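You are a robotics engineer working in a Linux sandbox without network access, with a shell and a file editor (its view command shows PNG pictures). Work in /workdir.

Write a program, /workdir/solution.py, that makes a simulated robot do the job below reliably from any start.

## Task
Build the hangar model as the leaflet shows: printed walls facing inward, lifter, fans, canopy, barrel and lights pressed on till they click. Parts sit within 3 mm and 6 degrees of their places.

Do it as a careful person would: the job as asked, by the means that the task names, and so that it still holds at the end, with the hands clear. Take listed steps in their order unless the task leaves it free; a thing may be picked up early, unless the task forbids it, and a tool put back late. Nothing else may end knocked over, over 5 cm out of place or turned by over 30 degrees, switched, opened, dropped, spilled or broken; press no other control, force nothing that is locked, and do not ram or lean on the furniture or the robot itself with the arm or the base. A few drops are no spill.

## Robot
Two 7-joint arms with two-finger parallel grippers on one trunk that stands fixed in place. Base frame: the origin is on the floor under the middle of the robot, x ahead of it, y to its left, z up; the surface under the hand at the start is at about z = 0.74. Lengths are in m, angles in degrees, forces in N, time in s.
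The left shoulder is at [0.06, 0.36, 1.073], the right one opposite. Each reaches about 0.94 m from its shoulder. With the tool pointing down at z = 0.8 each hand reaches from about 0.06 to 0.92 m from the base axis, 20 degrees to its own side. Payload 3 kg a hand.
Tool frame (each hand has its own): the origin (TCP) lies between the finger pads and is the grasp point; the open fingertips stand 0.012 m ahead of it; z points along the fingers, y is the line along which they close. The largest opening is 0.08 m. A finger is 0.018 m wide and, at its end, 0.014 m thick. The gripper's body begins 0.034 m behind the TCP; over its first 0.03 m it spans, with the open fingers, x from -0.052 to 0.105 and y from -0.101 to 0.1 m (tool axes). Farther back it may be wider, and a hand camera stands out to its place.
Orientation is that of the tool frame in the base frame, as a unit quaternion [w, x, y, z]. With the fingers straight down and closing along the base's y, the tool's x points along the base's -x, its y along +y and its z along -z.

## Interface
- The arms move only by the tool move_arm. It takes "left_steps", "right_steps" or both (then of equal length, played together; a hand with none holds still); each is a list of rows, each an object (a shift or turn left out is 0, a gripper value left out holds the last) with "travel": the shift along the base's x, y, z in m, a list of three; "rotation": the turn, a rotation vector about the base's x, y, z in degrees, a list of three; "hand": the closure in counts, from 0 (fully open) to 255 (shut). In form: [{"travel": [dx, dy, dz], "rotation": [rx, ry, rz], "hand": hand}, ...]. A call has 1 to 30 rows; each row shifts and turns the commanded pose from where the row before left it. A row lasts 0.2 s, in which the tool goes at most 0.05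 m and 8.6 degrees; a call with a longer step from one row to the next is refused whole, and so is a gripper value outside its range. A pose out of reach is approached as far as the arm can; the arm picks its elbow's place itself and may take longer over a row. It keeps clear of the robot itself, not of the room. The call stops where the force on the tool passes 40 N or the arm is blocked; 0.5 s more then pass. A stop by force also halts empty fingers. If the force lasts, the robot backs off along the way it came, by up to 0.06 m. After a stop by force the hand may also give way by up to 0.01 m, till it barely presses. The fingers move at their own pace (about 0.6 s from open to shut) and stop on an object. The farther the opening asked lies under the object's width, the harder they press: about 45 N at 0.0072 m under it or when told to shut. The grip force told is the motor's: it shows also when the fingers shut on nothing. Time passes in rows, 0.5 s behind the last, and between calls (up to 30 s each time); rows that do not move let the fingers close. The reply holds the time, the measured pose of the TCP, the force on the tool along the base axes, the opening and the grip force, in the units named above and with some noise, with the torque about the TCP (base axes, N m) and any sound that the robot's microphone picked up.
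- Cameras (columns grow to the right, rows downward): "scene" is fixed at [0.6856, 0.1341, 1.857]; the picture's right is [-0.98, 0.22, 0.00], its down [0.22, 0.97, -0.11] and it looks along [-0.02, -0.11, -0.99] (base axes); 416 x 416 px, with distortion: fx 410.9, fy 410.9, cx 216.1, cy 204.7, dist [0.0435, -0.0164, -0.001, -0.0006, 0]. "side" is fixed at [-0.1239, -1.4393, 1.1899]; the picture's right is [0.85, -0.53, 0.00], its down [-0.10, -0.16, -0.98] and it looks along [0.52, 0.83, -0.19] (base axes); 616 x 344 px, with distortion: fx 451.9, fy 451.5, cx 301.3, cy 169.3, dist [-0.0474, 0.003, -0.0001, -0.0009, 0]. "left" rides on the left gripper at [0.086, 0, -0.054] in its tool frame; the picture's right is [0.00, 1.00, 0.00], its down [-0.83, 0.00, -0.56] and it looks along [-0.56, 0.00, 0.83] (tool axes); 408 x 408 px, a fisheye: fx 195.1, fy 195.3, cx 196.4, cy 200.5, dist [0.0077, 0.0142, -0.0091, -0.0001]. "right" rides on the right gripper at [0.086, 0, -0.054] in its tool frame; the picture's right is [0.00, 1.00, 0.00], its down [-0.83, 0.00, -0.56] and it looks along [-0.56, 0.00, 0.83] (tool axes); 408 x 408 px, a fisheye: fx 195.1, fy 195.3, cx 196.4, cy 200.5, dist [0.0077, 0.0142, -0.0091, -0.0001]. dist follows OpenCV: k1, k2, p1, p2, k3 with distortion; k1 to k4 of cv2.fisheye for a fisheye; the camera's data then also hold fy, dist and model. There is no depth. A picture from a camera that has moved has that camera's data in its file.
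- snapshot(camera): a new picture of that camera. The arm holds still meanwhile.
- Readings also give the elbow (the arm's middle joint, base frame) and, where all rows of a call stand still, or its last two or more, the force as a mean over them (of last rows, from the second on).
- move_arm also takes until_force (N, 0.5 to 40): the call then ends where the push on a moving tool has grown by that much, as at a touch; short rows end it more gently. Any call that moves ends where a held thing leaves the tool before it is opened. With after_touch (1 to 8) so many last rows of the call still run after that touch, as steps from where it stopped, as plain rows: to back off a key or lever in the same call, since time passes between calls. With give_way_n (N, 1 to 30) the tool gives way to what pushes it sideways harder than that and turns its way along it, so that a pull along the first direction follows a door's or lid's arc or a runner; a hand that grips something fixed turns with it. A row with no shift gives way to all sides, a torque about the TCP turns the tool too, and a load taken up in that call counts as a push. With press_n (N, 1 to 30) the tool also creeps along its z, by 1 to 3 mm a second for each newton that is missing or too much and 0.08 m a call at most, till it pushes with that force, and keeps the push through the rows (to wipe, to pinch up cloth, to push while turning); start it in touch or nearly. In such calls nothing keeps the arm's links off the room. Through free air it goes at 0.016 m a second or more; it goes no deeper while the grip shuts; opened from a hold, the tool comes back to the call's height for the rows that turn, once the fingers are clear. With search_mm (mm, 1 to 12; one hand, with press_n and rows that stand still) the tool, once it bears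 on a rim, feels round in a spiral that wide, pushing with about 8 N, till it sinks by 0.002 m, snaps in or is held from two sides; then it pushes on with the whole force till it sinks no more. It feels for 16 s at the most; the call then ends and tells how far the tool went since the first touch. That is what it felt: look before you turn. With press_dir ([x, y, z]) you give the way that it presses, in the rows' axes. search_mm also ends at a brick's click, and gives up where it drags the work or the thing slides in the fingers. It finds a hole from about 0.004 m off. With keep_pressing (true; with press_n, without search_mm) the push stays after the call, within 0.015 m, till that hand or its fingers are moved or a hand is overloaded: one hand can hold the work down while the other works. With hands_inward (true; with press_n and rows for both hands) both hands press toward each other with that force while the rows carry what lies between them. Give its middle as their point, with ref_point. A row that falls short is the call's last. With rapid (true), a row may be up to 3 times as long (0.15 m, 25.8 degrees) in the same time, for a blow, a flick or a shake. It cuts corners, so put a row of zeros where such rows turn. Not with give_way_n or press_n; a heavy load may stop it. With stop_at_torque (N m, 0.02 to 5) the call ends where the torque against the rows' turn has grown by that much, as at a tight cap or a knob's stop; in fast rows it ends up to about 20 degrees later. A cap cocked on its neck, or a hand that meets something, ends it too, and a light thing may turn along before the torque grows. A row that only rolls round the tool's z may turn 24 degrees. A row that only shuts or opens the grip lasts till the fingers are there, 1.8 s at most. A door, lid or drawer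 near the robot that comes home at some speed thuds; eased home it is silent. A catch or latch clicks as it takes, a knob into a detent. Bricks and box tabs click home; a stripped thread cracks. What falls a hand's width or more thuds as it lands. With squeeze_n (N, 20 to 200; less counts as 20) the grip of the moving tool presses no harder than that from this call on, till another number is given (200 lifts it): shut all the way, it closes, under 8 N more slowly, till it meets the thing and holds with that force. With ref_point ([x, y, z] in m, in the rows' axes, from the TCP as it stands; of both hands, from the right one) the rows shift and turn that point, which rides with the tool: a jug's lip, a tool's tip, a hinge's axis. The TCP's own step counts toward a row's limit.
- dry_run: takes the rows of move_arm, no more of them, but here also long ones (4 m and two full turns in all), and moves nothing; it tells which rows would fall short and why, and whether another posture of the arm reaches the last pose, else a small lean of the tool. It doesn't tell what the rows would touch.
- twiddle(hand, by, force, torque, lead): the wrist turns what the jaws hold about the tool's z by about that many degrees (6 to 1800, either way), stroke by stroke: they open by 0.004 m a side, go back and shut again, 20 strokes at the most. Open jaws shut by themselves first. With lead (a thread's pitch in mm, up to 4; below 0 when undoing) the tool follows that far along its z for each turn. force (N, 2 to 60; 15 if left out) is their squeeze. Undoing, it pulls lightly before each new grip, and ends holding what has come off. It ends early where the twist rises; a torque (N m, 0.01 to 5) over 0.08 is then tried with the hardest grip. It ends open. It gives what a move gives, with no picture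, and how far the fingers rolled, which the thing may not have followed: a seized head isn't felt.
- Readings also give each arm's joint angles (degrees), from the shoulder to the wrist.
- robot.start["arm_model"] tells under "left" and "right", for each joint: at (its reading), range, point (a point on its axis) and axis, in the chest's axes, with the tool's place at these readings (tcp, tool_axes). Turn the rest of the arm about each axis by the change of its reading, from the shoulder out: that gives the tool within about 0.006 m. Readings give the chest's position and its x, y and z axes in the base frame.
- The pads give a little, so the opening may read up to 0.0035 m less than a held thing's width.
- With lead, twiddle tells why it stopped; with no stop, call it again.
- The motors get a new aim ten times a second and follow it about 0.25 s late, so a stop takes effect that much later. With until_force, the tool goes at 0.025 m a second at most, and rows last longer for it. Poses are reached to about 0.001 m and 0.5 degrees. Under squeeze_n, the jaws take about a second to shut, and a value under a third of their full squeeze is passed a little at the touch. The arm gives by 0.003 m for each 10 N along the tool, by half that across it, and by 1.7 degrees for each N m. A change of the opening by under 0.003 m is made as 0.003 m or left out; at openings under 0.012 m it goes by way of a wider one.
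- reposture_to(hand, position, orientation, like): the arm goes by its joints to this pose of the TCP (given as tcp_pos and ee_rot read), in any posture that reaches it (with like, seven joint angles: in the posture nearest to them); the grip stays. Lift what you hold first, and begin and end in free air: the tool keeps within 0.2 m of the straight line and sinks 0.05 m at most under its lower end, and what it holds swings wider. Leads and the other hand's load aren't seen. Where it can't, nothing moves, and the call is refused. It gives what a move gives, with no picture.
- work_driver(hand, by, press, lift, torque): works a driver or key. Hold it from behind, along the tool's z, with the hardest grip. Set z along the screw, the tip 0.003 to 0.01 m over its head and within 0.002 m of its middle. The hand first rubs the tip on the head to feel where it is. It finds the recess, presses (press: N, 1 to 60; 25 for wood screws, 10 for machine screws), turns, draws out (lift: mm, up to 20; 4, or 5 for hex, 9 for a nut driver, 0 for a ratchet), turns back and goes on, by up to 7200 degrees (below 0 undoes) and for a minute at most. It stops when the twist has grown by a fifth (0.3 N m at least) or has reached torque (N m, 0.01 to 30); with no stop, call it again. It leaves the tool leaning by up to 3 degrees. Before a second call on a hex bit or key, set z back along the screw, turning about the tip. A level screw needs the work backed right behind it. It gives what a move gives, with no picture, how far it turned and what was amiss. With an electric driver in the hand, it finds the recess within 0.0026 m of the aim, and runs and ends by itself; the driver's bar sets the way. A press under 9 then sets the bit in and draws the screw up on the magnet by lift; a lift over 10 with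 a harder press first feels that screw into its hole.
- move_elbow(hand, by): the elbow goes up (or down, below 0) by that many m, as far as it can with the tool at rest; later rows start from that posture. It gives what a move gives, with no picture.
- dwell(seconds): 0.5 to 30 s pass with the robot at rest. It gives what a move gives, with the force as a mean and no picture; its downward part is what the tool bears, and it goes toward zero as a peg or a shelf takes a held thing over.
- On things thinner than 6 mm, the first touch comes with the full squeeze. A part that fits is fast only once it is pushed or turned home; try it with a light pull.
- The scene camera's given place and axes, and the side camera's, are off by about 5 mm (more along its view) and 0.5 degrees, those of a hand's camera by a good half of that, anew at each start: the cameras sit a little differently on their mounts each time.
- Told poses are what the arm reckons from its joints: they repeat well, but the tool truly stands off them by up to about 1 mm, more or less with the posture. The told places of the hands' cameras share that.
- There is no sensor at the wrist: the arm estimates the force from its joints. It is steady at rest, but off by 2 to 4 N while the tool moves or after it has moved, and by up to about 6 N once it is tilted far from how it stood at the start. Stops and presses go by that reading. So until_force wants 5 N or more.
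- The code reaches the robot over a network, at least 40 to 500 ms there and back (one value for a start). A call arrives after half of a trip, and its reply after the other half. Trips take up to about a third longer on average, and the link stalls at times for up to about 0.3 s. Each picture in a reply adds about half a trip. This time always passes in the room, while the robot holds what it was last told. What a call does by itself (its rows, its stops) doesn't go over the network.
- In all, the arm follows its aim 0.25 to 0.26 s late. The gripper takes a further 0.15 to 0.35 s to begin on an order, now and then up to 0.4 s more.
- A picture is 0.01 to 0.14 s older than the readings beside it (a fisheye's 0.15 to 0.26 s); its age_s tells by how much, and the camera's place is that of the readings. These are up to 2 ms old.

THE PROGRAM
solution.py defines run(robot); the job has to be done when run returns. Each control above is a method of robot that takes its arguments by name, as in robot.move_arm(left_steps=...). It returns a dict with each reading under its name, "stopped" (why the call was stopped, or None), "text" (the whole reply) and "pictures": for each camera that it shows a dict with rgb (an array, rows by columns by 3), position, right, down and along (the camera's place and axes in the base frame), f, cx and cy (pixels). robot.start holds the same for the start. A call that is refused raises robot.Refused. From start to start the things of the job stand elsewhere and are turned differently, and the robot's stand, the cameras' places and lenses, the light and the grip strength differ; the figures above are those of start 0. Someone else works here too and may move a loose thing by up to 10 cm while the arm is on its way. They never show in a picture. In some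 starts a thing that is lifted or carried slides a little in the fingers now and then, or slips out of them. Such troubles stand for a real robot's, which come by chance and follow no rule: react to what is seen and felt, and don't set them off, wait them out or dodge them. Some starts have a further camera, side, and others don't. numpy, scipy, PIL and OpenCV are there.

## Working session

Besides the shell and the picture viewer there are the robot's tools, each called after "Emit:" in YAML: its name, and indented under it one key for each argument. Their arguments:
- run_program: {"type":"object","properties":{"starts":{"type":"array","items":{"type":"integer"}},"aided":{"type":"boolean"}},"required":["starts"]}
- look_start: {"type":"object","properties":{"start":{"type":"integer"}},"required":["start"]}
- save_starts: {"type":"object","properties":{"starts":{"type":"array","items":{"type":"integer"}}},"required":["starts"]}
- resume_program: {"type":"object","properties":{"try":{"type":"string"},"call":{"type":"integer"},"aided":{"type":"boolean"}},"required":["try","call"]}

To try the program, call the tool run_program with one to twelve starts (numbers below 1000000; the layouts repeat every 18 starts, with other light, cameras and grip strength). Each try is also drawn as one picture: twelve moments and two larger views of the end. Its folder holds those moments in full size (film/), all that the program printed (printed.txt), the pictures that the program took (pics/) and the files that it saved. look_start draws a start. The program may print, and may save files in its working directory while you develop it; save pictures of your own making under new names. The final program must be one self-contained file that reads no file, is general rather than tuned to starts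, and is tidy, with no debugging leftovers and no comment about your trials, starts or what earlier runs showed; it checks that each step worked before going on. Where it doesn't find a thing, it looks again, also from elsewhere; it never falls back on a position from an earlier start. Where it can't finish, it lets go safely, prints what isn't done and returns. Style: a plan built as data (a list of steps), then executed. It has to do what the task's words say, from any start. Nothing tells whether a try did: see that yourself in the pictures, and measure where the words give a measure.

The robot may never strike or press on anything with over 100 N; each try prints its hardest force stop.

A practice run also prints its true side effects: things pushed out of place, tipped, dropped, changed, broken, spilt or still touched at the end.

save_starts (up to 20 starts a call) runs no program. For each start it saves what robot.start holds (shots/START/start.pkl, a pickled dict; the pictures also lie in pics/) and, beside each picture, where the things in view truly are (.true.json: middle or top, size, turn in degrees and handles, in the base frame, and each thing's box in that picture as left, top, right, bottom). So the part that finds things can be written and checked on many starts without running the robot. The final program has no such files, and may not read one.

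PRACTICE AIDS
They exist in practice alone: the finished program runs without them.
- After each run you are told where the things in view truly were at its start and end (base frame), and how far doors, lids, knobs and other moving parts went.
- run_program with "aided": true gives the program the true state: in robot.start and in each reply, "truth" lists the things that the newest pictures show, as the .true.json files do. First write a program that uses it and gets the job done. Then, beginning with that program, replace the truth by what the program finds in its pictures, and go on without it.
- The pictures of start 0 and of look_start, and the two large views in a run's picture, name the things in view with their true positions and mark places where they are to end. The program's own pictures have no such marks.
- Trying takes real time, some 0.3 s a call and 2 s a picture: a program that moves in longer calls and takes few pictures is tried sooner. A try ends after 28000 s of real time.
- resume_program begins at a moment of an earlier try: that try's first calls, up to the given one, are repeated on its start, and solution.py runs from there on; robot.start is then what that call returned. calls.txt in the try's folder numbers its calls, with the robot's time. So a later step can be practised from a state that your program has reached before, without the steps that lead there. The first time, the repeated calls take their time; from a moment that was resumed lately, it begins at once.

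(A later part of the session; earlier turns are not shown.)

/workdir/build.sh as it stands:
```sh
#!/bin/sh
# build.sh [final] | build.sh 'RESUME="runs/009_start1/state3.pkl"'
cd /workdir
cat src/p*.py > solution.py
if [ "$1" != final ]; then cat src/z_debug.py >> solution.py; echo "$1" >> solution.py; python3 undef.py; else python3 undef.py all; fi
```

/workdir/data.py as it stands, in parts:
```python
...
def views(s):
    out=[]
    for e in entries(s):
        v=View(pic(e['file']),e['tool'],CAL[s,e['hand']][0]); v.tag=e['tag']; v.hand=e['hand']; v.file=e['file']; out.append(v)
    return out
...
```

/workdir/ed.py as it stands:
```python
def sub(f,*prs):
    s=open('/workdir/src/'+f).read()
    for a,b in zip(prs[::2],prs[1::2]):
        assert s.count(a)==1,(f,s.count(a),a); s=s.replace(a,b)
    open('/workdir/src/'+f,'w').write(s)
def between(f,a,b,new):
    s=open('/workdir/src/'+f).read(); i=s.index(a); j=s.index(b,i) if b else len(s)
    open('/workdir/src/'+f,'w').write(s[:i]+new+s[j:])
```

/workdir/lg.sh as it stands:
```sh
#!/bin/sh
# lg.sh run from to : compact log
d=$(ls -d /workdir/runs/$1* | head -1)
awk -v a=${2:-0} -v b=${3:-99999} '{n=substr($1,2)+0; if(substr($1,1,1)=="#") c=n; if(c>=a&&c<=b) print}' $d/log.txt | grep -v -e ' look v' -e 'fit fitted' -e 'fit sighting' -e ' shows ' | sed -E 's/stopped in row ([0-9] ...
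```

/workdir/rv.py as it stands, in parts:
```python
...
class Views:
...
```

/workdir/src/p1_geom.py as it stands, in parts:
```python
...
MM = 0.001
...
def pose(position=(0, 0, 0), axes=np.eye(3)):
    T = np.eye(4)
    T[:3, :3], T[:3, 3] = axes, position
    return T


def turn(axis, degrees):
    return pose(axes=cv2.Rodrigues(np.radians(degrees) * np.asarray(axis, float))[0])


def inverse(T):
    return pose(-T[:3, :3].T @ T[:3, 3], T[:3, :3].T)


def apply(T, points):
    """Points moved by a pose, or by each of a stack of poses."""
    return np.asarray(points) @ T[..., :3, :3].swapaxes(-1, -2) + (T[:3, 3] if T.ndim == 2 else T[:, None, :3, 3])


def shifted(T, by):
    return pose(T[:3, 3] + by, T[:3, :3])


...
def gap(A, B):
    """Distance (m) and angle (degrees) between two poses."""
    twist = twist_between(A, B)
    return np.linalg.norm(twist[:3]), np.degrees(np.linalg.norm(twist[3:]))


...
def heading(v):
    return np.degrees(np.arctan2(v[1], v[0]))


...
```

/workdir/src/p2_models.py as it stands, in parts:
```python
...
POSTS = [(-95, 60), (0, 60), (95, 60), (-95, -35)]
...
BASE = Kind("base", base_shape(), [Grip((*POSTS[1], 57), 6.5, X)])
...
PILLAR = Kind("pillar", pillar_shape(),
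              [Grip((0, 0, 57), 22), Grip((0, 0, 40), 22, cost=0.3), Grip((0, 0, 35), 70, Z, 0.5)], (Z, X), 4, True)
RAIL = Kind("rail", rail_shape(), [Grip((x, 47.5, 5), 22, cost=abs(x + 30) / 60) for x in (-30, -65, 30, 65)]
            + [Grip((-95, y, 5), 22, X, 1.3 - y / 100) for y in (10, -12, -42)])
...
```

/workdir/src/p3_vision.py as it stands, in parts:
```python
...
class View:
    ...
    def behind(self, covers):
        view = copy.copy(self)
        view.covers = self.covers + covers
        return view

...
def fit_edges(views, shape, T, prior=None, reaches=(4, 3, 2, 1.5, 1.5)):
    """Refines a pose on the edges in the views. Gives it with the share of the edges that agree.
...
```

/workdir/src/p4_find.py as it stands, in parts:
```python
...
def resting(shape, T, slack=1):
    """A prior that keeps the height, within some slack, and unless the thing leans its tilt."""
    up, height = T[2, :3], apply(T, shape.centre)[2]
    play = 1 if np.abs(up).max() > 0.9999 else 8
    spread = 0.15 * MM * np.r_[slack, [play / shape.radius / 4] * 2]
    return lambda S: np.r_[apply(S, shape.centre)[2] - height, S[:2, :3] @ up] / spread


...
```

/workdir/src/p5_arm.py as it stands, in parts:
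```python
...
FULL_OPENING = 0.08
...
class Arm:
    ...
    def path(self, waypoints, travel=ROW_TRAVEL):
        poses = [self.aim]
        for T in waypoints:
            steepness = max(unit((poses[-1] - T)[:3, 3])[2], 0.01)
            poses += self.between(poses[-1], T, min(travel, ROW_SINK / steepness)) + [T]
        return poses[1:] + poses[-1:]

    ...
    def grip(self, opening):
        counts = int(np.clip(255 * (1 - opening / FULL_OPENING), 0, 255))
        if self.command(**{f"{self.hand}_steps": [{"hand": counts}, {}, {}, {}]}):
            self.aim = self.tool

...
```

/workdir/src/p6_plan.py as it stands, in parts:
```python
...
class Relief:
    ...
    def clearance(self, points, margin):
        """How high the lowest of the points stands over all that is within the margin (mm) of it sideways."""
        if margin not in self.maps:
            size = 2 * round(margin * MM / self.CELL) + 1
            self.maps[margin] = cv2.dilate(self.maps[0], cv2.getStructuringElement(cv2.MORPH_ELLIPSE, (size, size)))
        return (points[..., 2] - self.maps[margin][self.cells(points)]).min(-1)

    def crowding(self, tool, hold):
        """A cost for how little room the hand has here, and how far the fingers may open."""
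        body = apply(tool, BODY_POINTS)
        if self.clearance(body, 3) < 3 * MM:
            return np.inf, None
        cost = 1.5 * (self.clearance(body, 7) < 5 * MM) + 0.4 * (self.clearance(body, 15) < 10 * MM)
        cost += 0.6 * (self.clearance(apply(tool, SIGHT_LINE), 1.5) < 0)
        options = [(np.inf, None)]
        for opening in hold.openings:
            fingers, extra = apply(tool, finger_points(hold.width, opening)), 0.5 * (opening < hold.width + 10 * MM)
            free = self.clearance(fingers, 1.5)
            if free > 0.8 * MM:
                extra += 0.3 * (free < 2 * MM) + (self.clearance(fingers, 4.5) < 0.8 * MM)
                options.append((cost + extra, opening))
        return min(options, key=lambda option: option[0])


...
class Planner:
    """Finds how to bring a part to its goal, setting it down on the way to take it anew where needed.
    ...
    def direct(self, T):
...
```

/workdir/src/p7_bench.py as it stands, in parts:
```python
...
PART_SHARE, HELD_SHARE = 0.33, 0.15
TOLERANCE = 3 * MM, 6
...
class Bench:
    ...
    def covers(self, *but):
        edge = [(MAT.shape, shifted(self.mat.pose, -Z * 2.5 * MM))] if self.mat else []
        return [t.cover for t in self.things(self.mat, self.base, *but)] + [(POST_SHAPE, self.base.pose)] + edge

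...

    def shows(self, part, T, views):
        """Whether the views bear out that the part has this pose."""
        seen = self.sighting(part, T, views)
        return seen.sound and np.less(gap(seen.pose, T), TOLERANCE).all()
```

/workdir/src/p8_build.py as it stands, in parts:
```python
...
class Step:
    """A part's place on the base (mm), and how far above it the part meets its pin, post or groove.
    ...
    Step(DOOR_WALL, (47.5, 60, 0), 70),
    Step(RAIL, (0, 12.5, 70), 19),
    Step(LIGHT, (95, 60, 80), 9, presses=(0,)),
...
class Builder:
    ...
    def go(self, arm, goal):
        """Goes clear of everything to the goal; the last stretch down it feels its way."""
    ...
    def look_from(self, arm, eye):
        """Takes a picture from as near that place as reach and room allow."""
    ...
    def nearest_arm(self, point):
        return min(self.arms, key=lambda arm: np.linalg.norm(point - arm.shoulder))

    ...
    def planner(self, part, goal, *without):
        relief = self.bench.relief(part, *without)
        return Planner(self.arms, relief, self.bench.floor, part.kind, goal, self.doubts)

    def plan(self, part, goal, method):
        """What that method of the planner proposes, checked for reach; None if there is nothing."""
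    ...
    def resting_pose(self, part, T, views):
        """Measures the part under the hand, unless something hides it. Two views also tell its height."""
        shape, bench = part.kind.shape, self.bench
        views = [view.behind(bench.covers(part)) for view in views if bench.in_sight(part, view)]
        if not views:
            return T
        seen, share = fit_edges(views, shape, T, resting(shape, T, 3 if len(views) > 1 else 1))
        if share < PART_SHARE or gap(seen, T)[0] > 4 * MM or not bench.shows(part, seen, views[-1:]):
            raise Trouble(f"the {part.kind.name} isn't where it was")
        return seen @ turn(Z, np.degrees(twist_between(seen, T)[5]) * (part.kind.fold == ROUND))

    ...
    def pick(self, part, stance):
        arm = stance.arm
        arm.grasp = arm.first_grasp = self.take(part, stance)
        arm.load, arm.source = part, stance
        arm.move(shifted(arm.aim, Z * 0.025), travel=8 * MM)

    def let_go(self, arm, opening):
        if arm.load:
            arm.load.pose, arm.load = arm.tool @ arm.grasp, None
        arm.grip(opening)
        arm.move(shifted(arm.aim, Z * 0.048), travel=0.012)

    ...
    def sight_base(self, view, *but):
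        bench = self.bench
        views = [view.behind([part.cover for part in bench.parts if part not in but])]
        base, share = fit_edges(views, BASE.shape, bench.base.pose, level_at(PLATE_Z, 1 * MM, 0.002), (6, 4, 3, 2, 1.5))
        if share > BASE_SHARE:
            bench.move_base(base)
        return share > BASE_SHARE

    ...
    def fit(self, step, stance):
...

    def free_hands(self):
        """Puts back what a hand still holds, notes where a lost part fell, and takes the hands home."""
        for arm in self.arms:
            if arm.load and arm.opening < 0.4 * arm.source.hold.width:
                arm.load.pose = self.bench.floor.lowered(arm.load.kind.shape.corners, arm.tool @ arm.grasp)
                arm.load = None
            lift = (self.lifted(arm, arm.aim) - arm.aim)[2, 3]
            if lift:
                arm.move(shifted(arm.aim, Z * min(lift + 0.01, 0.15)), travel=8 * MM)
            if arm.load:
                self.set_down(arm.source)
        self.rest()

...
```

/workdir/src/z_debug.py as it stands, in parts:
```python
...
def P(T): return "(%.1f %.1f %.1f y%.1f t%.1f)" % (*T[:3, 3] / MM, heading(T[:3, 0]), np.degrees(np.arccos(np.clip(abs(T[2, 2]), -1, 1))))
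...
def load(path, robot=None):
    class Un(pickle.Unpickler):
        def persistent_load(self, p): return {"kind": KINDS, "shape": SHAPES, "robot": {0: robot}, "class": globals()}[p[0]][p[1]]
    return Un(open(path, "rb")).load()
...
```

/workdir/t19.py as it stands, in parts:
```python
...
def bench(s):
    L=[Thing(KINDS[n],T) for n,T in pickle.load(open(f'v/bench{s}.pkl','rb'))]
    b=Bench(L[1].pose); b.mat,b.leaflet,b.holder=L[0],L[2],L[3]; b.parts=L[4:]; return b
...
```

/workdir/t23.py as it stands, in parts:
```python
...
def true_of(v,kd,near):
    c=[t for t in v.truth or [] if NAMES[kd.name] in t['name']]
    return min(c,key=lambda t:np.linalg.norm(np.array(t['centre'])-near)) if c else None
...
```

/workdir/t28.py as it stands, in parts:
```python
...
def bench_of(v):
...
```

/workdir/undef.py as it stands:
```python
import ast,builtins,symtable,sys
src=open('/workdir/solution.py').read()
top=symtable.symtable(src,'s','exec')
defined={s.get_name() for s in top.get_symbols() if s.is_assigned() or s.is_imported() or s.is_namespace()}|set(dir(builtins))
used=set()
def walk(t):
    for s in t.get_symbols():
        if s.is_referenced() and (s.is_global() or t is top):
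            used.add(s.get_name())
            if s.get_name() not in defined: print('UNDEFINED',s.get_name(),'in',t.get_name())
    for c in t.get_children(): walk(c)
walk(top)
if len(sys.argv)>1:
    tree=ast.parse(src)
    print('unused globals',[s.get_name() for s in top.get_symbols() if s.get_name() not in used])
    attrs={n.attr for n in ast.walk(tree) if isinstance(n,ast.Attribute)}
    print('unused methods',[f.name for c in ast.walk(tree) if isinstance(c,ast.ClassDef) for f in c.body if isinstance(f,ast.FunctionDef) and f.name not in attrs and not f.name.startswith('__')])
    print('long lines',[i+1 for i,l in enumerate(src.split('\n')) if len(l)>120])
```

View /workdir/v/a.png

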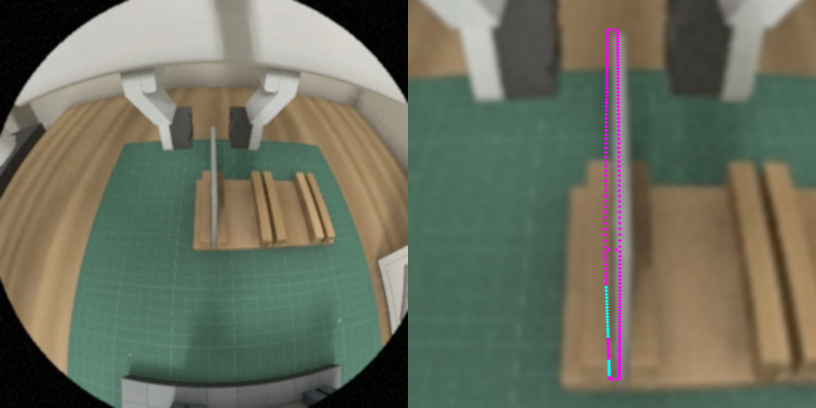

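```bash
cd /workdir; cat > e1.py <<'EOF'
from ed import *
sub('p8_build.py','''        seen, share = fit_edges(views, shape, T, resting(shape, T, 3 if len(views) > 1 else 1))
        if share < PART_SHARE or gap(seen, T)[0] > 4 * MM or''','''        prior = resting(shape, T, 3 if len(views) > 1 else 1)
        fits = [fit_edges(views, shape, shifted(T, way * 2 * MM), prior) for way in (0, X, -X, Y, -Y)]
        seen, share = max(fits, key=lambda fit: fit[1] + 0.08 * (fit is fits[0]))
        if share < PART_SHARE or gap(seen, T)[0] > 4.5 * MM or''')
sub('p6_plan.py','if self.clearance(body, 3) < 3 * MM:','if self.clearance(body, 3) < 3 * MM or self.clearance(body, 21) < -0.2:')
EOF
python3 e1.py; cat > t48.py <<'EOF'
# pillar yaw history
exec(open('rv.py').read())
import sys,os
for pat in sys.argv[1:]:
 for d in sorted(glob.glob('runs/'+pat)):
  if not os.path.exists(d+'/views.pkl'): continue
  V=Views(os.path.basename(d)); H={}
  for v in V.raw:
    for t in v['truth'] or []:
        if 'pillar' in t['name'] and abs(t['centre'][2]-.801)<.002 and t['tilt']%180<3 and v['things']:
            base=[T for k,T,_ in v['things'] if k is BASE][0]; p=apply(inverse(base),t['centre'])[:2]/MM
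            k=[i for i,q in enumerate(POSTS) if np.linalg.norm(p-q)<5]
            if k:
                y=round((t['yaw']-heading(base[:3,0])+45)%90-45); h=H.setdefault(k[0],[])
                if not h or abs(h[-1][0]-y)>1: h.append((y,v['call'],v['held'][0].name[:4] if v['held'] else ''))
  print(d[5:],H)
EOF
python3 t48.py '020*' '018*' '015*'; grep STEP runs/020_start32/log.txt | tail -7
```

```text
020_start32 {3: [(0, 391, '')], 0: [(0, 420, '')], 1: [(1, 449, ''), (3, 535, ''), (0, 602, '')], 2: [(0, 506, ''), (5, 602, '')]}
020_start33 {}
020_start39 {3: [(-1, 405, '')], 0: [(0, 437, ''), (2, 712, 'ligh')], 1: [(-1, 491, ''), (1, 643, 'door')], 2: [(0, 548, '')]}
020_start40 {3: [(0, 320, '')], 0: [(-1, 349, '')], 1: [(0, 379, '')], 2: [(0, 436, '')]}
020_start44 {3: [(0, 353, '')], 0: [(0, 382, ''), (-2, 496, ''), (0, 530, '')], 1: [(0, 412, ''), (2, 496, ''), (-1, 563, '')], 2: [(0, 467, '')]}
020_start46 {3: [(0, 413, '')], 0: [(0, 443, '')], 1: [(0, 473, '')], 2: [(0, 527, '')]}
020_start49 {3: [(0, 381, '')], 0: [(0, 414, '')], 1: [(0, 443, '')], 2: [(0, 498, '')]}
018_start19 {}
018_start24 {3: [(0, 577, '')], 0: [(0, 605, '')], 1: [(0, 635, '')], 2: [(0, 664, '')]}
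018_start26 {}
018_start29 {3: [(0, 323, '')], 0: [(0, 351, '')], 1: [(0, 385, '')], 2: [(0, 489, '')]}
015_start18 {3: [(0, 258, 'pill')], 0: [(1, 288, 'pill')], 1: [(1, 316, 'pill'), (-1, 399, 'wind'), (1, 458, 'door'), (-1, 461, '')], 2: [(0, 373, '')]}
015_start20 {}
015_start21 {3: [(1, 449, 'pill')], 0: [(-1, 479, 'pill')]}
015_start22 {3: [(0, 271, 'pill')], 0: [(0, 298, 'pill')], 1: [(0, 325, 'pill')]}
015_start28 {3: [(0, 370, 'pill')], 0: [(-1, 397, 'pill')], 1: [(0, 429, 'pill'), (3, 548, 'door'), (-8, 551, 'door'), (-6, 554, 'door'), (-8, 557, 'door'), (-3, 567, 'door'), (2, 570, 'door'), (-6, 573, 'door'), (1, 576, 'door'), (5, 594, 'door'), (3, 638, 'door')], 2: [(0, 458, 'pill'), (-7, 551, 'door'), (-1, 557, 'door'), (-5, 570, 'door'), (0, 573, 'door'), (-7, 576, 'door'), (0, 638, 'door')]}
015_start31 {3: [(0, 376, 'pill')], 0: [(0, 405, 'pill')], 1: [(0, 433, 'pill')]}
#449 STEP 9 pillar(95, 60, 0) clock 1086
#506 STEP 10 window wall(-47.5, 60, 0) clock 1234
#535 STEP 11 pipe wall(-95, 12.5, 0) clock 1299
#566 STEP 12 door wall(47.5, 60, 0) clock 1372
#602 STEP 13 rail(0, 12.5, 70) clock 1466
#635 STEP 14 light(95, 60, 80) clock 1548
#669 STEP 15 light(-95, -35, 80) clock 1629
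```

```bash
cd /workdir; ./lg.sh 020_start32 580 602 150; ./lg.sh 020_start32 523 535 150 | grep " \. "
```

```text
#580 . r 4 [0. 0. 0.] hand=194 -> [ 520.1 -359.8 1132.8] F [-1.1, -0.8, 0.3] op19.6 
#581 . r 25 [ 124.92 524.49 -270.62] -> [644.2 163.6 862.4] F [-1.4, 1.0, 0.8] op19.6 
#582 fit resting_pose door wall (645.3 185.2 756.0 y-90.4 t0.0) [-0.57 0.43 -0.02 | 0.00 -0.00 -0.17] 0.92
#582 = True 0.1s
#583 . r 17 [ 1.04 1.58 -36.94] uf=11 -> [645.5 165.5 826.7] F [-2.0, 1.2, 0.8] op19.6 
#584 . r 5 [-0.26 -0.32 -4.24] -> [645.7 165.4 821.8] F [-2.1, 1.9, 0.9] op19.6 
#585 fit resting_pose door wall (645.3 185.3 755.8 y-90.4 t0.0) [-0.15 -0.02 -0.15 | 0.00 0.00 -0.02] 0.91
#585 = True 0.1s
#586 . r 4 [0. 0. 0.] hand=255 -> [645.2 164.5 821.9] F [-2.0, 2.4, 0.2] op2.2 
#587 . r 6 [ 0. 0. 25.] -> [645. 165.4 847.3] F [1.3, 1.6, -3.4] op2.2 
#587 fit door wall(47.5, 60, 0) right(722.3 -157.7 832.0 y-89.9 t0.1) c1.4 op19
#588 . r 18 [ 76.62 -323.53 88.24] -> [ 721.6 -158.5 935.2] F [-1.9, 1.0, -0.3] op2.2 
#589 . r 3 [ 0. 0. -11.02] uf=12 -> [ 722. -158.3 924.5] F [-2.2, 0.7, 0.9] op2.2 
#590 load v158 [0.00 -0.24 0.00 | -0.00 0.07 -0.07] True
#590 fit sight_base base (662.8 -89.4 764.9 y-89.9 t0.0) [-0.97 0.73 -0.69 | 0.13 0.10 -0.01] 0.52
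#591 . r 9 [ 0.8 0.84 -14.67] uf=11 -> [ 723.1 -157.9 909.9] F [-2.5, 2.3, 0.6] op2.2 
#592 load v159 [0.00 0.00 0.00 | 0.02 -0.02 -0.01] True
#592 fit sight_base base (662.5 -89.2 765.4 y-90.0 t0.0) [-0.18 -0.25 0.52 | 0.01 -0.04 -0.08] 0.57
#592 slide_in right (722.5 -136.7 765.4 y-90.0 t0.0) 0.07 False
#593 . r 7 [-0.16 1.54 -6.39] uf=11 -> [ 722.9 -156.6 903.4] F [-1.0, 0.8, 0.9] op2.2 
#594 . r 9 [-0.47 -0.13 0. ] uf=11 -> [ 722. -156.1 903.2] F [-1.6, 1.5, 1.1] op2.2 
#595 . r 9 [ 0.23 -0.38 0.12] uf=11 -> [ 722.8 -156.4 903.7] F [-2.4, 0.9, 0.0] op2.2 
#596 . r 9 [-0.25 -0.2 -0.18] uf=11 -> [ 721.9 -156.9 903.4] F [-1.5, 0.2, 1.2] op2.2 
#597 . r 9 [0.33 0.08 0. ] uf=11 -> [ 722.4 -157.4 904. ] F [-1.1, 0.4, 1.5] op2.2 
#598 . r 9 [ 0.04 0.28 -0.31] uf=11 -> [ 722.4 -157.3 903.4] F [-1.5, 2.0, 1.0] op2.2 
#599 . r 27 [ 0. 0. -80.03] uf=8 -> [ 723.3 -156.6 831.8] F [-2.2, 1.7, 1.4] op2.2 STOP27 force
#599 = True 0.1s
#599 let_go right 0.019
#600 . r 4 [0. 0. 0.] hand=194 -> [ 721.8 -156.7 831.7] F [-1.4, 1.0, 0.8] op19.2 
#601 . r 7 [ 0. 0. 48.] -> [ 723. -156.6 879.7] F [-1.9, -0.6, -2.8] op19.2 
#602 fit sight_base base (663.0 -89.2 765.5 y-90.0 t0.0) [-0.06 0.50 0.09 | -0.04 0.03 -0.00] 0.63
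#602 = True 0.1s
#602 STEP 13 rail(0, 12.5, 70) clock 1466
#602 free_hands
#524 . l 4 [0. 0. 0.] hand=255 -> [749.3 183.1 818.7] F [-2.7, -0.3, 1.2] op2.2 
#525 . l 6 [ 0. 0. 25.] -> [749.1 183.4 843.1] F [-2.4, 1.3, 0.4] op2.2 
#526 . l 15 [ -26.19 -224.06 88.89] -> [723.2 -40.6 931.7] F [-1.8, 0.2, 0.4] op2.2 
#527 . l 3 [ 0. 0. -11.06] uf=12 -> [723.2 -40.3 920.8] F [-1.5, 0.2, 1.5] op2.2 
#529 . l 9 [ -1.69 -1.4 -15.31] uf=11 -> [721.7 -41.9 905.6] F [-0.8, -0.5, 0.6] op2.2 
#531 . l 7 [-0.23 -1.84 -5.76] uf=11 -> [721.2 -43.9 899.8] F [-0.8, 0.9, 0.1] op2.2 
#532 . l 27 [ 0. 0. -79.96] uf=8 -> [722.2 -44.1 828.8] F [-1.6, 1.0, 1.4] op2.2 STOP27 force
#533 . l 4 [0. 0. 0.] hand=194 -> [721.3 -43.6 828.6] F [-1.3, 1.6, 1.4] op19.2 
#534 . l 7 [ 0. 0. 48.] -> [721.6 -43.6 876.4] F [-0.3, -0.3, 1.3] op19.2 
```

```bash
cd /workdir; cat > e1.py <<'EOF'
from ed import *
sub('p7_bench.py','''    def shows(self, part, T, views):''','''    def twist(self, part, view):
        """How far (degrees) a fitted part stands turned about its upright axis."""
        shape, views, prior = part.kind.shape, [view.behind(self.covers(part))], resting(part.kind.shape, part.pose, 3)
        fits = [fit_edges(views, shape, part.pose @ turn(Z, angle), prior) for angle in (0, -5, 5)]
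        return gap(max(fits, key=lambda fit: fit[1])[0], part.pose)[1]

    def shows(self, part, T, views):''')
sub('p8_build.py','''    Step(RAIL, (0, 12.5, 70), 19),''','''    Step(BASE, action="square_pillars"),
    Step(RAIL, (0, 12.5, 70), 19),''',
'''    def free_hands(self):''','''    def twist_of(self, pillar):
        arm = self.nearest_arm(pillar.centre)
        arm.grip(FULL_OPENING)
        view = self.look_from(arm, pillar.centre + Z * 0.14)
        self.sight_base(view)
        return self.bench.twist(pillar, view)

    def square_pillars(self, _):
        """Shuts the fingers on each pillar that a wall has turned on its post, which sets it square again."""
        for pillar in [part for part in self.bench.parts if part.kind is PILLAR]:
            twist = self.twist_of(pillar)
            transfer = twist > 2.5 and self.plan(pillar, pillar.pose, Planner.direct)
            if transfer:
                arm, opening = transfer.pick.arm, transfer.pick.opening
                arm.grip(opening)
                self.go(arm, transfer.pick.tool)
                arm.grip(0)
                self.let_go(arm, opening)
                twist = self.twist_of(pillar)
            if twist > TOLERANCE[1]:
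                self.flaws.append("a pillar stands turned")
        return True

    def free_hands(self):''')
EOF
python3 e1.py; cat > /tmp/x.py <<'EOF'
exec(open('t28.py').read().split("if __name__=='__main__':\n for")[0])
for r,calls in (('020_start32',(535,566,602)),('020_start44',(496,530,563))):
  V=Views(r)
  for k in [i for i in range(len(V)) if V.raw[i]['call'] in calls]:
    v=V[k]; b=bench_of(v)
    print(v.call,[('%.1f'%b.twist(p,v),round((true_of(v,PILLAR,p.centre)['yaw']+45)%90-45),round(np.linalg.norm(p.centre-v.pose[:3,3])*100)) for p in b.parts if p.kind is PILLAR])
B=load(glob.glob('runs/020_start32/state13*')[0])
for p in B.bench.parts:
    if p.kind is PILLAR: t=B.planner(p,p.pose).direct(p.pose); print(P(p.pose),t.cost,t.pick and P(t.pick.tool))
EOF
python3 /tmp/x.py; ls runs/020_start32/state13*; ./build.sh 'RESUME="runs/020_start32/state13_602.pkl"'
```

```text
535 [('0.7', -1, 13), ('4.0', 0, 26), ('0.3', 0, 16), ('1.9', 3, 18)]
566 [('0.3', 1, 18), ('0.7', 0, 26), ('0.6', -1, 13), ('3.2', 3, 21)]
602 [('3.6', 1, 28), ('4.4', 5, 15), ('5.1', -1, 30), ('0.4', 0, 20)]
496 [('1.8', -2, 13), ('0.2', 0, 16), ('3.4', 0, 26), ('1.6', 2, 18)]
530 [('0.3', 0, 18), ('0.8', -1, 13), ('1.0', 0, 26), ('2.6', 2, 21)]
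563 [('4.9', 0, 14), ('1.4', -1, 17), ('0.4', 0, 18), ('0.9', -1, 13)]
(723.0 5.8 765.5 y-0.0 t0.0) inf None
(723.0 -184.2 765.4 y-0.0 t0.0) 1.7261725024170258 (723.0 -184.2 830.9 y-90.0 t180.0)
(628.0 5.8 765.5 y-0.0 t0.0) 1.4794419685867406 (628.1 5.8 831.0 y180.0 t180.0)
(723.0 -89.2 765.5 y-0.0 t0.0) 1.7497498760553496 (723.0 -89.2 831.0 y-90.0 t180.0)
runs/020_start32/state13_602.pkl
```

Emit:
resume_program:
  try: "020_start32"
  call: 602
  aided: true

```text
start 32: the program ran to its end; ended at 1904 s after 192 calls; force stops 1, the hardest at 40 N; side effects: none; picture: runs/021_start32/film.png
truly, at the start (base frame, m): grooved pillar middle [0.715, 0.283, 0.785], turned -36.0 degrees; grooved pillar middle [0.613, 0.309, 0.785], turned 141.0 degrees; grooved pillar middle [0.454, 0.245, 0.751], turned 32.0 degrees; grooved pillar middle [0.534, 0.228, 0.785], turned -44.0 degrees; door wall panel middle [0.646, 0.185, 0.79], turned -90.0 degrees; pipe wall panel middle [0.698, 0.185, 0.79], turned -90.0 degrees; window wall panel middle [0.75, 0.185, 0.79], turned -90.0 degrees; corner rail middle [0.736, -0.365, 0.755], turned -90.0 degrees; warning light middle [0.601, -0.234, 0.76], turned 32.0 degrees; warning light middle [0.493, -0.161, 0.748], turned 93.0 degrees; lifter hull middle [0.505, -0.03, 0.762], turned 31.0 degrees; cockpit canopy middle [0.572, -0.428, 0.757], turned -135.0 degrees; fuel barrel middle [0.521, -0.213, 0.761], turned -22.0 degrees; lift fan middle [0.834, -0.344, 0.75], turned 112.0 degrees; lift fan middle [0.647, -0.351, 0.756], turned 65.0 degrees; hangar base middle [0.663, -0.09, 0.802], turned -90.0 degrees
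truly, at the end (base frame, m): grooved pillar middle [0.722, 0.005, 0.801], turned 1.0 degrees; grooved pillar middle [0.627, 0.005, 0.801], turned 179.0 degrees; grooved pillar middle [0.723, -0.184, 0.801], turned 0.0 degrees; grooved pillar middle [0.723, -0.089, 0.801], turned 0.0 degrees; door wall panel middle [0.723, -0.136, 0.8], turned -90.0 degrees; pipe wall panel middle [0.674, 0.005, 0.8], turned 0.0 degrees; window wall panel middle [0.722, -0.042, 0.8], turned -90.0 degrees; corner rail middle [0.675, -0.089, 0.841], turned -90.0 degrees; warning light middle [0.723, -0.184, 0.856], turned -43.0 degrees; warning light middle [0.628, 0.006, 0.856], turned -19.0 degrees; lifter hull middle [0.639, -0.117, 0.779], turned -90.0 degrees; cockpit canopy middle [0.639, -0.121, 0.793], turned -90.0 degrees; fuel barrel middle [0.683, -0.039, 0.781], turned 12.0 degrees; lift fan middle [0.598, -0.099, 0.777], turned -124.0 degrees; lift fan middle [0.68, -0.099, 0.778], turned -123.0 degrees
The hangar is built.
calls 794 views 47 clock 1903.7 real 572 cpu 36
```

```bash
cd /workdir; ./build.sh; tail -2 solution.py
```

```text
        print("calls", DBG["calls"], "views", len(VIEWS), "clock", DBG["clock"], "real %.0f cpu %.0f" % (time.time() - t0, time.process_time()))
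```

Emit:
run_program:
  starts: [51,56,64,54,55,59,60]
  aided: true

```text
start 51: the program ran to its end; ended at 1416 s after 682 calls; force stops 0; side effects: none; picture: runs/022_start51/film.png
truly, at the start (base frame, m): grooved pillar middle [0.577, 0.261, 0.785], turned 159.0 degrees; grooved pillar middle [0.807, 0.189, 0.785], turned 102.0 degrees; grooved pillar middle [0.472, -0.067, 0.751], turned 13.0 degrees; grooved pillar middle [0.577, 0.126, 0.785], turned 77.0 degrees; door wall panel middle [0.646, 0.235, 0.79], turned -90.0 degrees; pipe wall panel middle [0.698, 0.235, 0.79], turned -90.0 degrees; window wall panel middle [0.75, 0.235, 0.79], turned -90.0 degrees; corner rail middle [0.736, -0.315, 0.755], turned -90.0 degrees; warning light middle [0.551, -0.383, 0.76], turned 152.0 degrees; warning light middle [0.561, -0.189, 0.76], turned -162.0 degrees; lifter hull middle [0.581, -0.267, 0.763], turned 73.0 degrees; cockpit canopy middle [0.824, -0.383, 0.753], turned -17.0 degrees; fuel barrel middle [0.735, -0.456, 0.755], turned -120.0 degrees; lift fan middle [0.639, -0.385, 0.756], turned -96.0 degrees; lift fan middle [0.599, -0.415, 0.756], turned -123.0 degrees; slotted wall holder middle [0.698, 0.235, 0.76], turned -90.0 degrees
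truly, at the end (base frame, m): grooved pillar middle [0.723, 0.055, 0.801], turned 179.0 degrees; grooved pillar middle [0.723, -0.04, 0.801], turned 90.0 degrees; grooved pillar middle [0.723, -0.135, 0.801], turned 0.0 degrees; grooved pillar middle [0.628, 0.055, 0.801], turned 89.0 degrees; door wall panel middle [0.723, -0.088, 0.8], turned -90.0 degrees; pipe wall panel middle [0.675, 0.055, 0.8], turned 0.0 degrees; window wall panel middle [0.723, 0.008, 0.8], turned -90.0 degrees; corner rail middle [0.676, -0.039, 0.841], turned -90.0 degrees; warning light middle [0.628, 0.055, 0.856], turned 179.0 degrees; warning light middle [0.723, -0.135, 0.856], turned -150.0 degrees; lifter hull middle [0.639, -0.067, 0.779], turned -90.0 degrees; cockpit canopy middle [0.639, -0.072, 0.793], turned -90.0 degrees; fuel barrel middle [0.683, 0.01, 0.781], turned -163.0 degrees; lift fan middle [0.68, -0.05, 0.778], turned 80.0 degrees; lift fan middle [0.598, -0.05, 0.777], turned -103.0 degrees; slotted wall holder middle [0.698, 0.235, 0.76], turned -90.0 degrees
The hangar is built.
calls 682 views 176 clock 1415.9 real 1839 cpu 208

start 56: the program ran to its end; ended at 1618 s after 711 calls; force stops 0; side effects: none; picture: runs/022_start56/film.png
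truly, at the start (base frame, m): grooved pillar middle [0.527, 0.341, 0.785], turned -109.0 degrees; grooved pillar middle [0.869, 0.227, 0.751], turned 104.0 degrees; grooved pillar middle [0.601, 0.276, 0.785], turned 35.0 degrees; grooved pillar middle [0.529, -0.014, 0.785], turned -136.0 degrees; door wall panel middle [0.646, 0.235, 0.79], turned -90.0 degrees; pipe wall panel middle [0.698, 0.235, 0.79], turned -90.0 degrees; window wall panel middle [0.75, 0.235, 0.79], turned -90.0 degrees; corner rail middle [0.736, -0.315, 0.755], turned -90.0 degrees; warning light middle [0.585, -0.281, 0.76], turned 62.0 degrees; warning light middle [0.515, -0.285, 0.76], turned -93.0 degrees; lifter hull middle [0.559, -0.22, 0.763], turned 89.0 degrees; cockpit canopy middle [0.552, -0.41, 0.757], turned 20.0 degrees; fuel barrel middle [0.562, -0.453, 0.756], turned -132.0 degrees; lift fan middle [0.644, -0.201, 0.756], turned -34.0 degrees; lift fan middle [0.641, -0.432, 0.756], turned 101.0 degrees; hangar base middle [0.663, -0.04, 0.802], turned -90.0 degrees
truly, at the end (base frame, m): grooved pillar middle [0.723, -0.039, 0.801], turned -89.0 degrees; grooved pillar middle [0.723, -0.135, 0.801], turned 90.0 degrees; grooved pillar middle [0.723, 0.055, 0.801], turned 1.0 degrees; grooved pillar middle [0.628, 0.055, 0.801], turned -90.0 degrees; door wall panel middle [0.723, -0.086, 0.8], turned -90.0 degrees; pipe wall panel middle [0.676, 0.055, 0.8], turned 0.0 degrees; window wall panel middle [0.723, 0.008, 0.8], turned -90.0 degrees; corner rail middle [0.676, -0.039, 0.841], turned -90.0 degrees; warning light middle [0.723, -0.135, 0.856], turned 77.0 degrees; warning light middle [0.628, 0.055, 0.856], turned -75.0 degrees; lifter hull middle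 [0.639, -0.067, 0.779], turned -90.0 degrees; cockpit canopy middle [0.639, -0.071, 0.798], turned -90.0 degrees; fuel barrel middle [0.683, 0.01, 0.781], turned 39.0 degrees; lift fan middle [0.598, -0.05, 0.777], turned -36.0 degrees; lift fan middle [0.68, -0.05, 0.777], turned -64.0 degrees; slotted wall holder middle [0.698, 0.235, 0.76], turned -90.0 degrees
Not done: the canopy hasn't clicked
calls 711 views 182 clock 1617.9 real 2004 cpu 237

start 64: the program ran to its end; ended at 1684 s after 821 calls; force stops 1, the hardest at 40 N; side effects: none; picture: runs/022_start64/film.png
truly, at the start (base frame, m): grooved pillar middle [0.588, 0.287, 0.785], turned -63.0 degrees; grooved pillar middle [0.544, -0.007, 0.785], turned -31.0 degrees; grooved pillar middle [0.53, 0.191, 0.785], turned -84.0 degrees; grooved pillar middle [0.54, -0.056, 0.785], turned -85.0 degrees; door wall panel middle [0.646, 0.185, 0.79], turned -90.0 degrees; pipe wall panel middle [0.698, 0.185, 0.79], turned -90.0 degrees; window wall panel middle [0.75, 0.185, 0.79], turned -90.0 degrees; corner rail middle [0.736, -0.365, 0.755], turned -90.0 degrees; warning light middle [0.735, -0.501, 0.748], turned -7.0 degrees; warning light middle [0.611, -0.395, 0.76], turned 171.0 degrees; lifter hull middle [0.573, -0.292, 0.763], turned -100.0 degrees; cockpit canopy middle [0.625, -0.507, 0.753], turned -90.0 degrees; fuel barrel middle [0.862, -0.44, 0.751], turned -54.0 degrees; lift fan middle [0.548, -0.196, 0.756], turned 44.0 degrees; lift fan middle [0.618, -0.45, 0.756], turned -90.0 degrees; slotted wall holder middle [0.698, 0.185, 0.76], turned -90.0 degrees
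truly, at the end (base frame, m): grooved pillar middle [0.723, 0.006, 0.801], turned -90.0 degrees; grooved pillar middle [0.628, 0.005, 0.801], turned -91.0 degrees; grooved pillar middle [0.723, -0.185, 0.801], turned 180.0 degrees; grooved pillar middle [0.723, -0.089, 0.801], turned -87.0 degrees; door wall panel middle [0.646, 0.185, 0.79], turned -90.0 degrees; pipe wall panel middle [0.703, 0.109, 0.763], turned -32.0 degrees; window wall panel middle [0.723, -0.041, 0.8], turned -90.0 degrees; corner rail middle [0.736, -0.365, 0.755], turned -90.0 degrees; warning light middle [0.735, -0.501, 0.748], turned -7.0 degrees; warning light middle [0.611, -0.395, 0.76], turned 171.0 degrees; lifter hull middle [0.639, -0.117, 0.779], turned -90.0 degrees; cockpit canopy middle [0.639, -0.121, 0.793], turned -90.0 degrees; fuel barrel middle [0.683, -0.04, 0.781], turned 11.0 degrees; lift fan middle [0.598, -0.099, 0.778], turned 24.0 degrees; lift fan middle [0.68, -0.099, 0.778], turned 102.0 degrees
#518 trouble: the left arm: stopped in row 13 (left hand): the held thing left the tool; the commanded pose is now the measured one
#531 trouble: the pipe wall isn't where it was
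Not done: the pipe wall isn't fitted; the door wall isn't fitted; the rail isn't fitted; the light isn't fitted; the light isn't fitted; no pipe wall is to be seen
calls 821 views 252 clock 1683.7 real 1880 cpu 237

start 54: the program ran to its end; ended at 1319 s after 629 calls; force stops 0; side effects: none; picture: runs/022_start54/film.png
truly, at the start (base frame, m): grooved pillar middle [0.69, 0.213, 0.785], turned -145.0 degrees; grooved pillar middle [0.924, 0.374, 0.751], turned 65.0 degrees; grooved pillar middle [0.564, 0.348, 0.785], turned -24.0 degrees; grooved pillar middle [0.711, 0.267, 0.785], turned -171.0 degrees; door wall panel middle [0.696, 0.335, 0.79], turned -90.0 degrees; pipe wall panel middle [0.748, 0.335, 0.79], turned -90.0 degrees; window wall panel middle [0.8, 0.335, 0.79], turned -90.0 degrees; corner rail middle [0.903, -0.28, 0.751], turned 5.0 degrees; warning light middle [0.57, 0.004, 0.76], turned -9.0 degrees; warning light middle [0.661, -0.205, 0.76], turned -77.0 degrees; lifter hull middle [0.606, -0.128, 0.763], turned 103.0 degrees; cockpit canopy middle [0.75, -0.328, 0.757], turned 108.0 degrees; fuel barrel middle [0.717, -0.374, 0.751], turned -37.0 degrees; lift fan middle [0.609, -0.292, 0.756], turned 30.0 degrees; lift fan middle [0.604, -0.209, 0.756], turned 130.0 degrees; slotted wall holder middle [0.748, 0.335, 0.76], turned -90.0 degrees
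truly, at the end (base frame, m): grooved pillar middle [0.773, 0.155, 0.801], turned -89.0 degrees; grooved pillar middle [0.773, -0.034, 0.801], turned 0.0 degrees; grooved pillar middle [0.678, 0.155, 0.801], turned -1.0 degrees; grooved pillar middle [0.773, 0.06, 0.801], turned -90.0 degrees; door wall panel middle [0.773, 0.013, 0.8], turned -90.0 degrees; pipe wall panel middle [0.725, 0.155, 0.8], turned 0.0 degrees; window wall panel middle [0.773, 0.108, 0.8], turned -90.0 degrees; corner rail middle [0.726, 0.06, 0.841], turned -90.0 degrees; warning light middle [0.773, -0.035, 0.856], turned -11.0 degrees; warning light middle [0.678, 0.155, 0.856], turned -40.0 degrees; lifter hull middle [0.689, 0.033, 0.779], turned -90.0 degrees; cockpit canopy middle [0.689, 0.028, 0.793], turned -90.0 degrees; fuel barrel middle [0.733, 0.11, 0.781], turned 131.0 degrees; lift fan middle [0.648, 0.051, 0.778], turned 40.0 degrees; lift fan middle [0.73, 0.051, 0.778], turned -69.0 degrees; slotted wall holder middle [0.747, 0.335, 0.76], turned -90.0 degrees
The hangar is built.
calls 629 views 164 clock 1318.8 real 1722 cpu 200

start 55: the program ran to its end; ended at 1671 s after 821 calls; force stops 1, the hardest at 40 N; side effects: none; picture: runs/022_start55/film.png
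truly, at the start (base frame, m): grooved pillar middle [0.662, 0.105, 0.785], turned 86.0 degrees; grooved pillar middle [0.543, -0.079, 0.785], turned 163.0 degrees; grooved pillar middle [0.592, 0.28, 0.785], turned -16.0 degrees; grooved pillar middle [0.722, 0.264, 0.785], turned -52.0 degrees; door wall panel middle [0.646, 0.185, 0.79], turned -90.0 degrees; pipe wall panel middle [0.698, 0.185, 0.79], turned -90.0 degrees; window wall panel middle [0.75, 0.185, 0.79], turned -90.0 degrees; corner rail middle [0.736, -0.365, 0.755], turned -90.0 degrees; warning light middle [0.641, -0.288, 0.76], turned -86.0 degrees; warning light middle [0.576, -0.441, 0.76], turned -121.0 degrees; lifter hull middle [0.561, -0.297, 0.763], turned 29.0 degrees; cockpit canopy middle [0.652, -0.235, 0.757], turned 172.0 degrees; fuel barrel middle [0.703, -0.44, 0.765], turned -90.0 degrees; lift fan middle [0.604, -0.5, 0.747], turned -67.0 degrees; lift fan middle [0.706, -0.501, 0.746], turned 170.0 degrees; slotted wall holder middle [0.698, 0.185, 0.76], turned -90.0 degrees
truly, at the end (base frame, m): grooved pillar middle [0.723, -0.09, 0.801], turned 1.0 degrees; grooved pillar middle [0.723, 0.005, 0.801], turned 180.0 degrees; grooved pillar middle [0.628, 0.005, 0.801], turned 0.0 degrees; grooved pillar middle [0.723, -0.185, 0.801], turned -92.0 degrees; door wall panel middle [0.723, -0.137, 0.8], turned -90.0 degrees; pipe wall panel middle [0.676, 0.005, 0.8], turned 0.0 degrees; window wall panel middle [0.723, -0.043, 0.8], turned -90.0 degrees; corner rail middle [0.676, -0.089, 0.841], turned -90.0 degrees; warning light middle [0.723, -0.185, 0.856], turned -86.0 degrees; warning light middle [0.628, 0.005, 0.856], turned -89.0 degrees; lifter hull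 middle [0.639, -0.117, 0.779], turned -90.0 degrees; cockpit canopy middle [0.639, -0.122, 0.793], turned -90.0 degrees; fuel barrel middle [0.683, -0.04, 0.781], turned -56.0 degrees; lift fan middle [0.68, -0.1, 0.778], turned -132.0 degrees; lift fan middle [0.598, -0.1, 0.777], turned -88.0 degrees
#136 trouble: the right arm: stopped in row 6 (right hand): the held thing left the tool; the commanded pose is now the measured one
#571 trouble: the right arm: stopped in row 8 (right hand): the force on the tool changed by as much as was asked; the commanded pose now lies on the row's line, as far along as the tool got
#594 trouble: the door wall isn't where it was
#644 trouble: the door wall isn't where it was
The hangar is built.
calls 821 views 226 clock 1670.6 real 2017 cpu 241

start 59: the program ran to its end; ended at 806 s after 346 calls; force stops 0; side effects: none; picture: runs/022_start59/film.png
truly, at the start (base frame, m): grooved pillar middle [0.546, 0.313, 0.751], turned 25.0 degrees; grooved pillar middle [0.639, 0.001, 0.785], turned 54.0 degrees; grooved pillar middle [0.706, 0.194, 0.785], turned -117.0 degrees; grooved pillar middle [0.616, 0.386, 0.785], turned 98.0 degrees; door wall panel middle [0.746, 0.285, 0.79], turned -90.0 degrees; pipe wall panel middle [0.798, 0.285, 0.79], turned -90.0 degrees; window wall panel middle [0.85, 0.285, 0.79], turned -90.0 degrees; corner rail middle [0.836, -0.265, 0.755], turned -90.0 degrees; warning light middle [0.64, -0.088, 0.76], turned -137.0 degrees; warning light middle [0.653, -0.35, 0.76], turned -90.0 degrees; lifter hull middle [0.626, -0.247, 0.763], turned 17.0 degrees; cockpit canopy middle [0.679, -0.385, 0.757], turned 162.0 degrees; fuel barrel middle [0.803, -0.34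, 0.765], turned -90.0 degrees; lift fan middle [0.718, -0.29, 0.756], turned -90.0 degrees; lift fan middle [0.71, -0.211, 0.756], turned -75.0 degrees; slotted wall holder middle [0.798, 0.285, 0.76], turned -90.0 degrees
truly, at the end (base frame, m): grooved pillar middle [0.546, 0.313, 0.751], turned 25.0 degrees; grooved pillar middle [0.639, 0.001, 0.785], turned 54.0 degrees; grooved pillar middle [0.706, 0.194, 0.785], turned -117.0 degrees; grooved pillar middle [0.616, 0.386, 0.785], turned 98.0 degrees; door wall panel middle [0.746, 0.285, 0.79], turned -90.0 degrees; pipe wall panel middle [0.798, 0.285, 0.79], turned -90.0 degrees; window wall panel middle [0.85, 0.285, 0.79], turned -90.0 degrees; corner rail middle [0.836, -0.265, 0.755], turned -90.0 degrees; warning light middle [0.64, -0.088, 0.76], turned -137.0 degrees; warning light middle [0.653, -0.35, 0.76], turned -90.0 degrees; lifter hull middle [0.626, -0.247, 0.763], turned 17.0 degrees; cockpit canopy middle [0.679, -0.385, 0.757], turned 162.0 degrees; fuel barrel middle [0.388, 0.008, 0.755], turned -57.0 degrees; lift fan middle [0.718, -0.29, 0.756], turned -90.0 degrees; lift fan middle [0.71, -0.211, 0.756], turned -75.0 degrees
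#91 trouble: the barrel isn't where it was
#104 trouble: the barrel isn't where it was
Not done: the barrel isn't fitted; the lifter isn't fitted; the fan isn't fitted; the fan isn't fitted; the canopy isn't fitted; the pillar isn't fitted; the pillar isn't fitted; the pillar isn't fitted; the pillar isn't fitted; the window wall isn't fitted; the pipe wall isn't fitted; the door wall isn't fitted; the rail isn't fitted; the light isn't fitted; the light isn't fitted; no barrel is to be seen
calls 346 views 136 clock 805.5 real 928 cpu 200

start 60: the program ran to its end; ended at 1399 s after 660 calls; force stops 1, the hardest at 40 N; side effects: none; picture: runs/022_start60/film.png
truly, at the start (base frame, m): grooved pillar middle [0.616, 0.352, 0.785], turned 88.0 degrees; grooved pillar middle [0.67, 0.45, 0.785], turned -156.0 degrees; grooved pillar middle [0.661, 0.231, 0.785], turned -84.0 degrees; grooved pillar middle [0.859, 0.288, 0.785], turned 146.0 degrees; door wall panel middle [0.696, 0.335, 0.79], turned -90.0 degrees; pipe wall panel middle [0.748, 0.335, 0.79], turned -90.0 degrees; window wall panel middle [0.8, 0.335, 0.79], turned -90.0 degrees; corner rail middle [0.861, -0.354, 0.751], turned 9.0 degrees; warning light middle [0.658, -0.115, 0.76], turned -19.0 degrees; warning light middle [0.741, -0.211, 0.76], turned -168.0 degrees; lifter hull middle [0.559, -0.028, 0.762], turned -87.0 degrees; cockpit canopy middle [0.59, -0.132, 0.757], turned -157.0 degrees; fuel barrel middle [0.638, -0.337, 0.761], turned 102.0 degrees; lift fan middle [0.841, -0.212, 0.756], turned 167.0 degrees; lift fan middle [0.716, -0.088, 0.756], turned 0.0 degrees; slotted wall holder middle [0.748, 0.335, 0.76], turned -90.0 degrees
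truly, at the end (base frame, m): grooved pillar middle [0.678, 0.155, 0.801], turned 91.0 degrees; grooved pillar middle [0.773, 0.155, 0.801], turned 180.0 degrees; grooved pillar middle [0.773, 0.06, 0.801], turned 0.0 degrees; grooved pillar middle [0.773, -0.035, 0.801], turned -180.0 degrees; door wall panel middle [0.773, 0.013, 0.8], turned -90.0 degrees; pipe wall panel middle [0.725, 0.155, 0.8], turned 0.0 degrees; window wall panel middle [0.773, 0.107, 0.8], turned -90.0 degrees; corner rail middle [0.726, 0.06, 0.841], turned -90.0 degrees; warning light middle [0.774, -0.035, 0.856], turned -19.0 degrees; warning light middle [0.678, 0.155, 0.856], turned -130.0 degrees; lifter hull middle [0.689, 0.032, 0.779], turned -90.0 degrees; cockpit canopy middle [0.689, 0.028, 0.793], turned -90.0 degrees; fuel barrel middle [0.733, 0.11, 0.781], turned 14.0 degrees; lift fan middle [0.648, 0.05, 0.777], turned 177.0 degrees; lift fan middle [0.73, 0.05, 0.778], turned 109.0 degrees; slotted wall holder middle [0.748, 0.335, 0.76], turned -90.0 degrees
The hangar is built.
calls 660 views 173 clock 1398.9 real 1943 cpu 209
```

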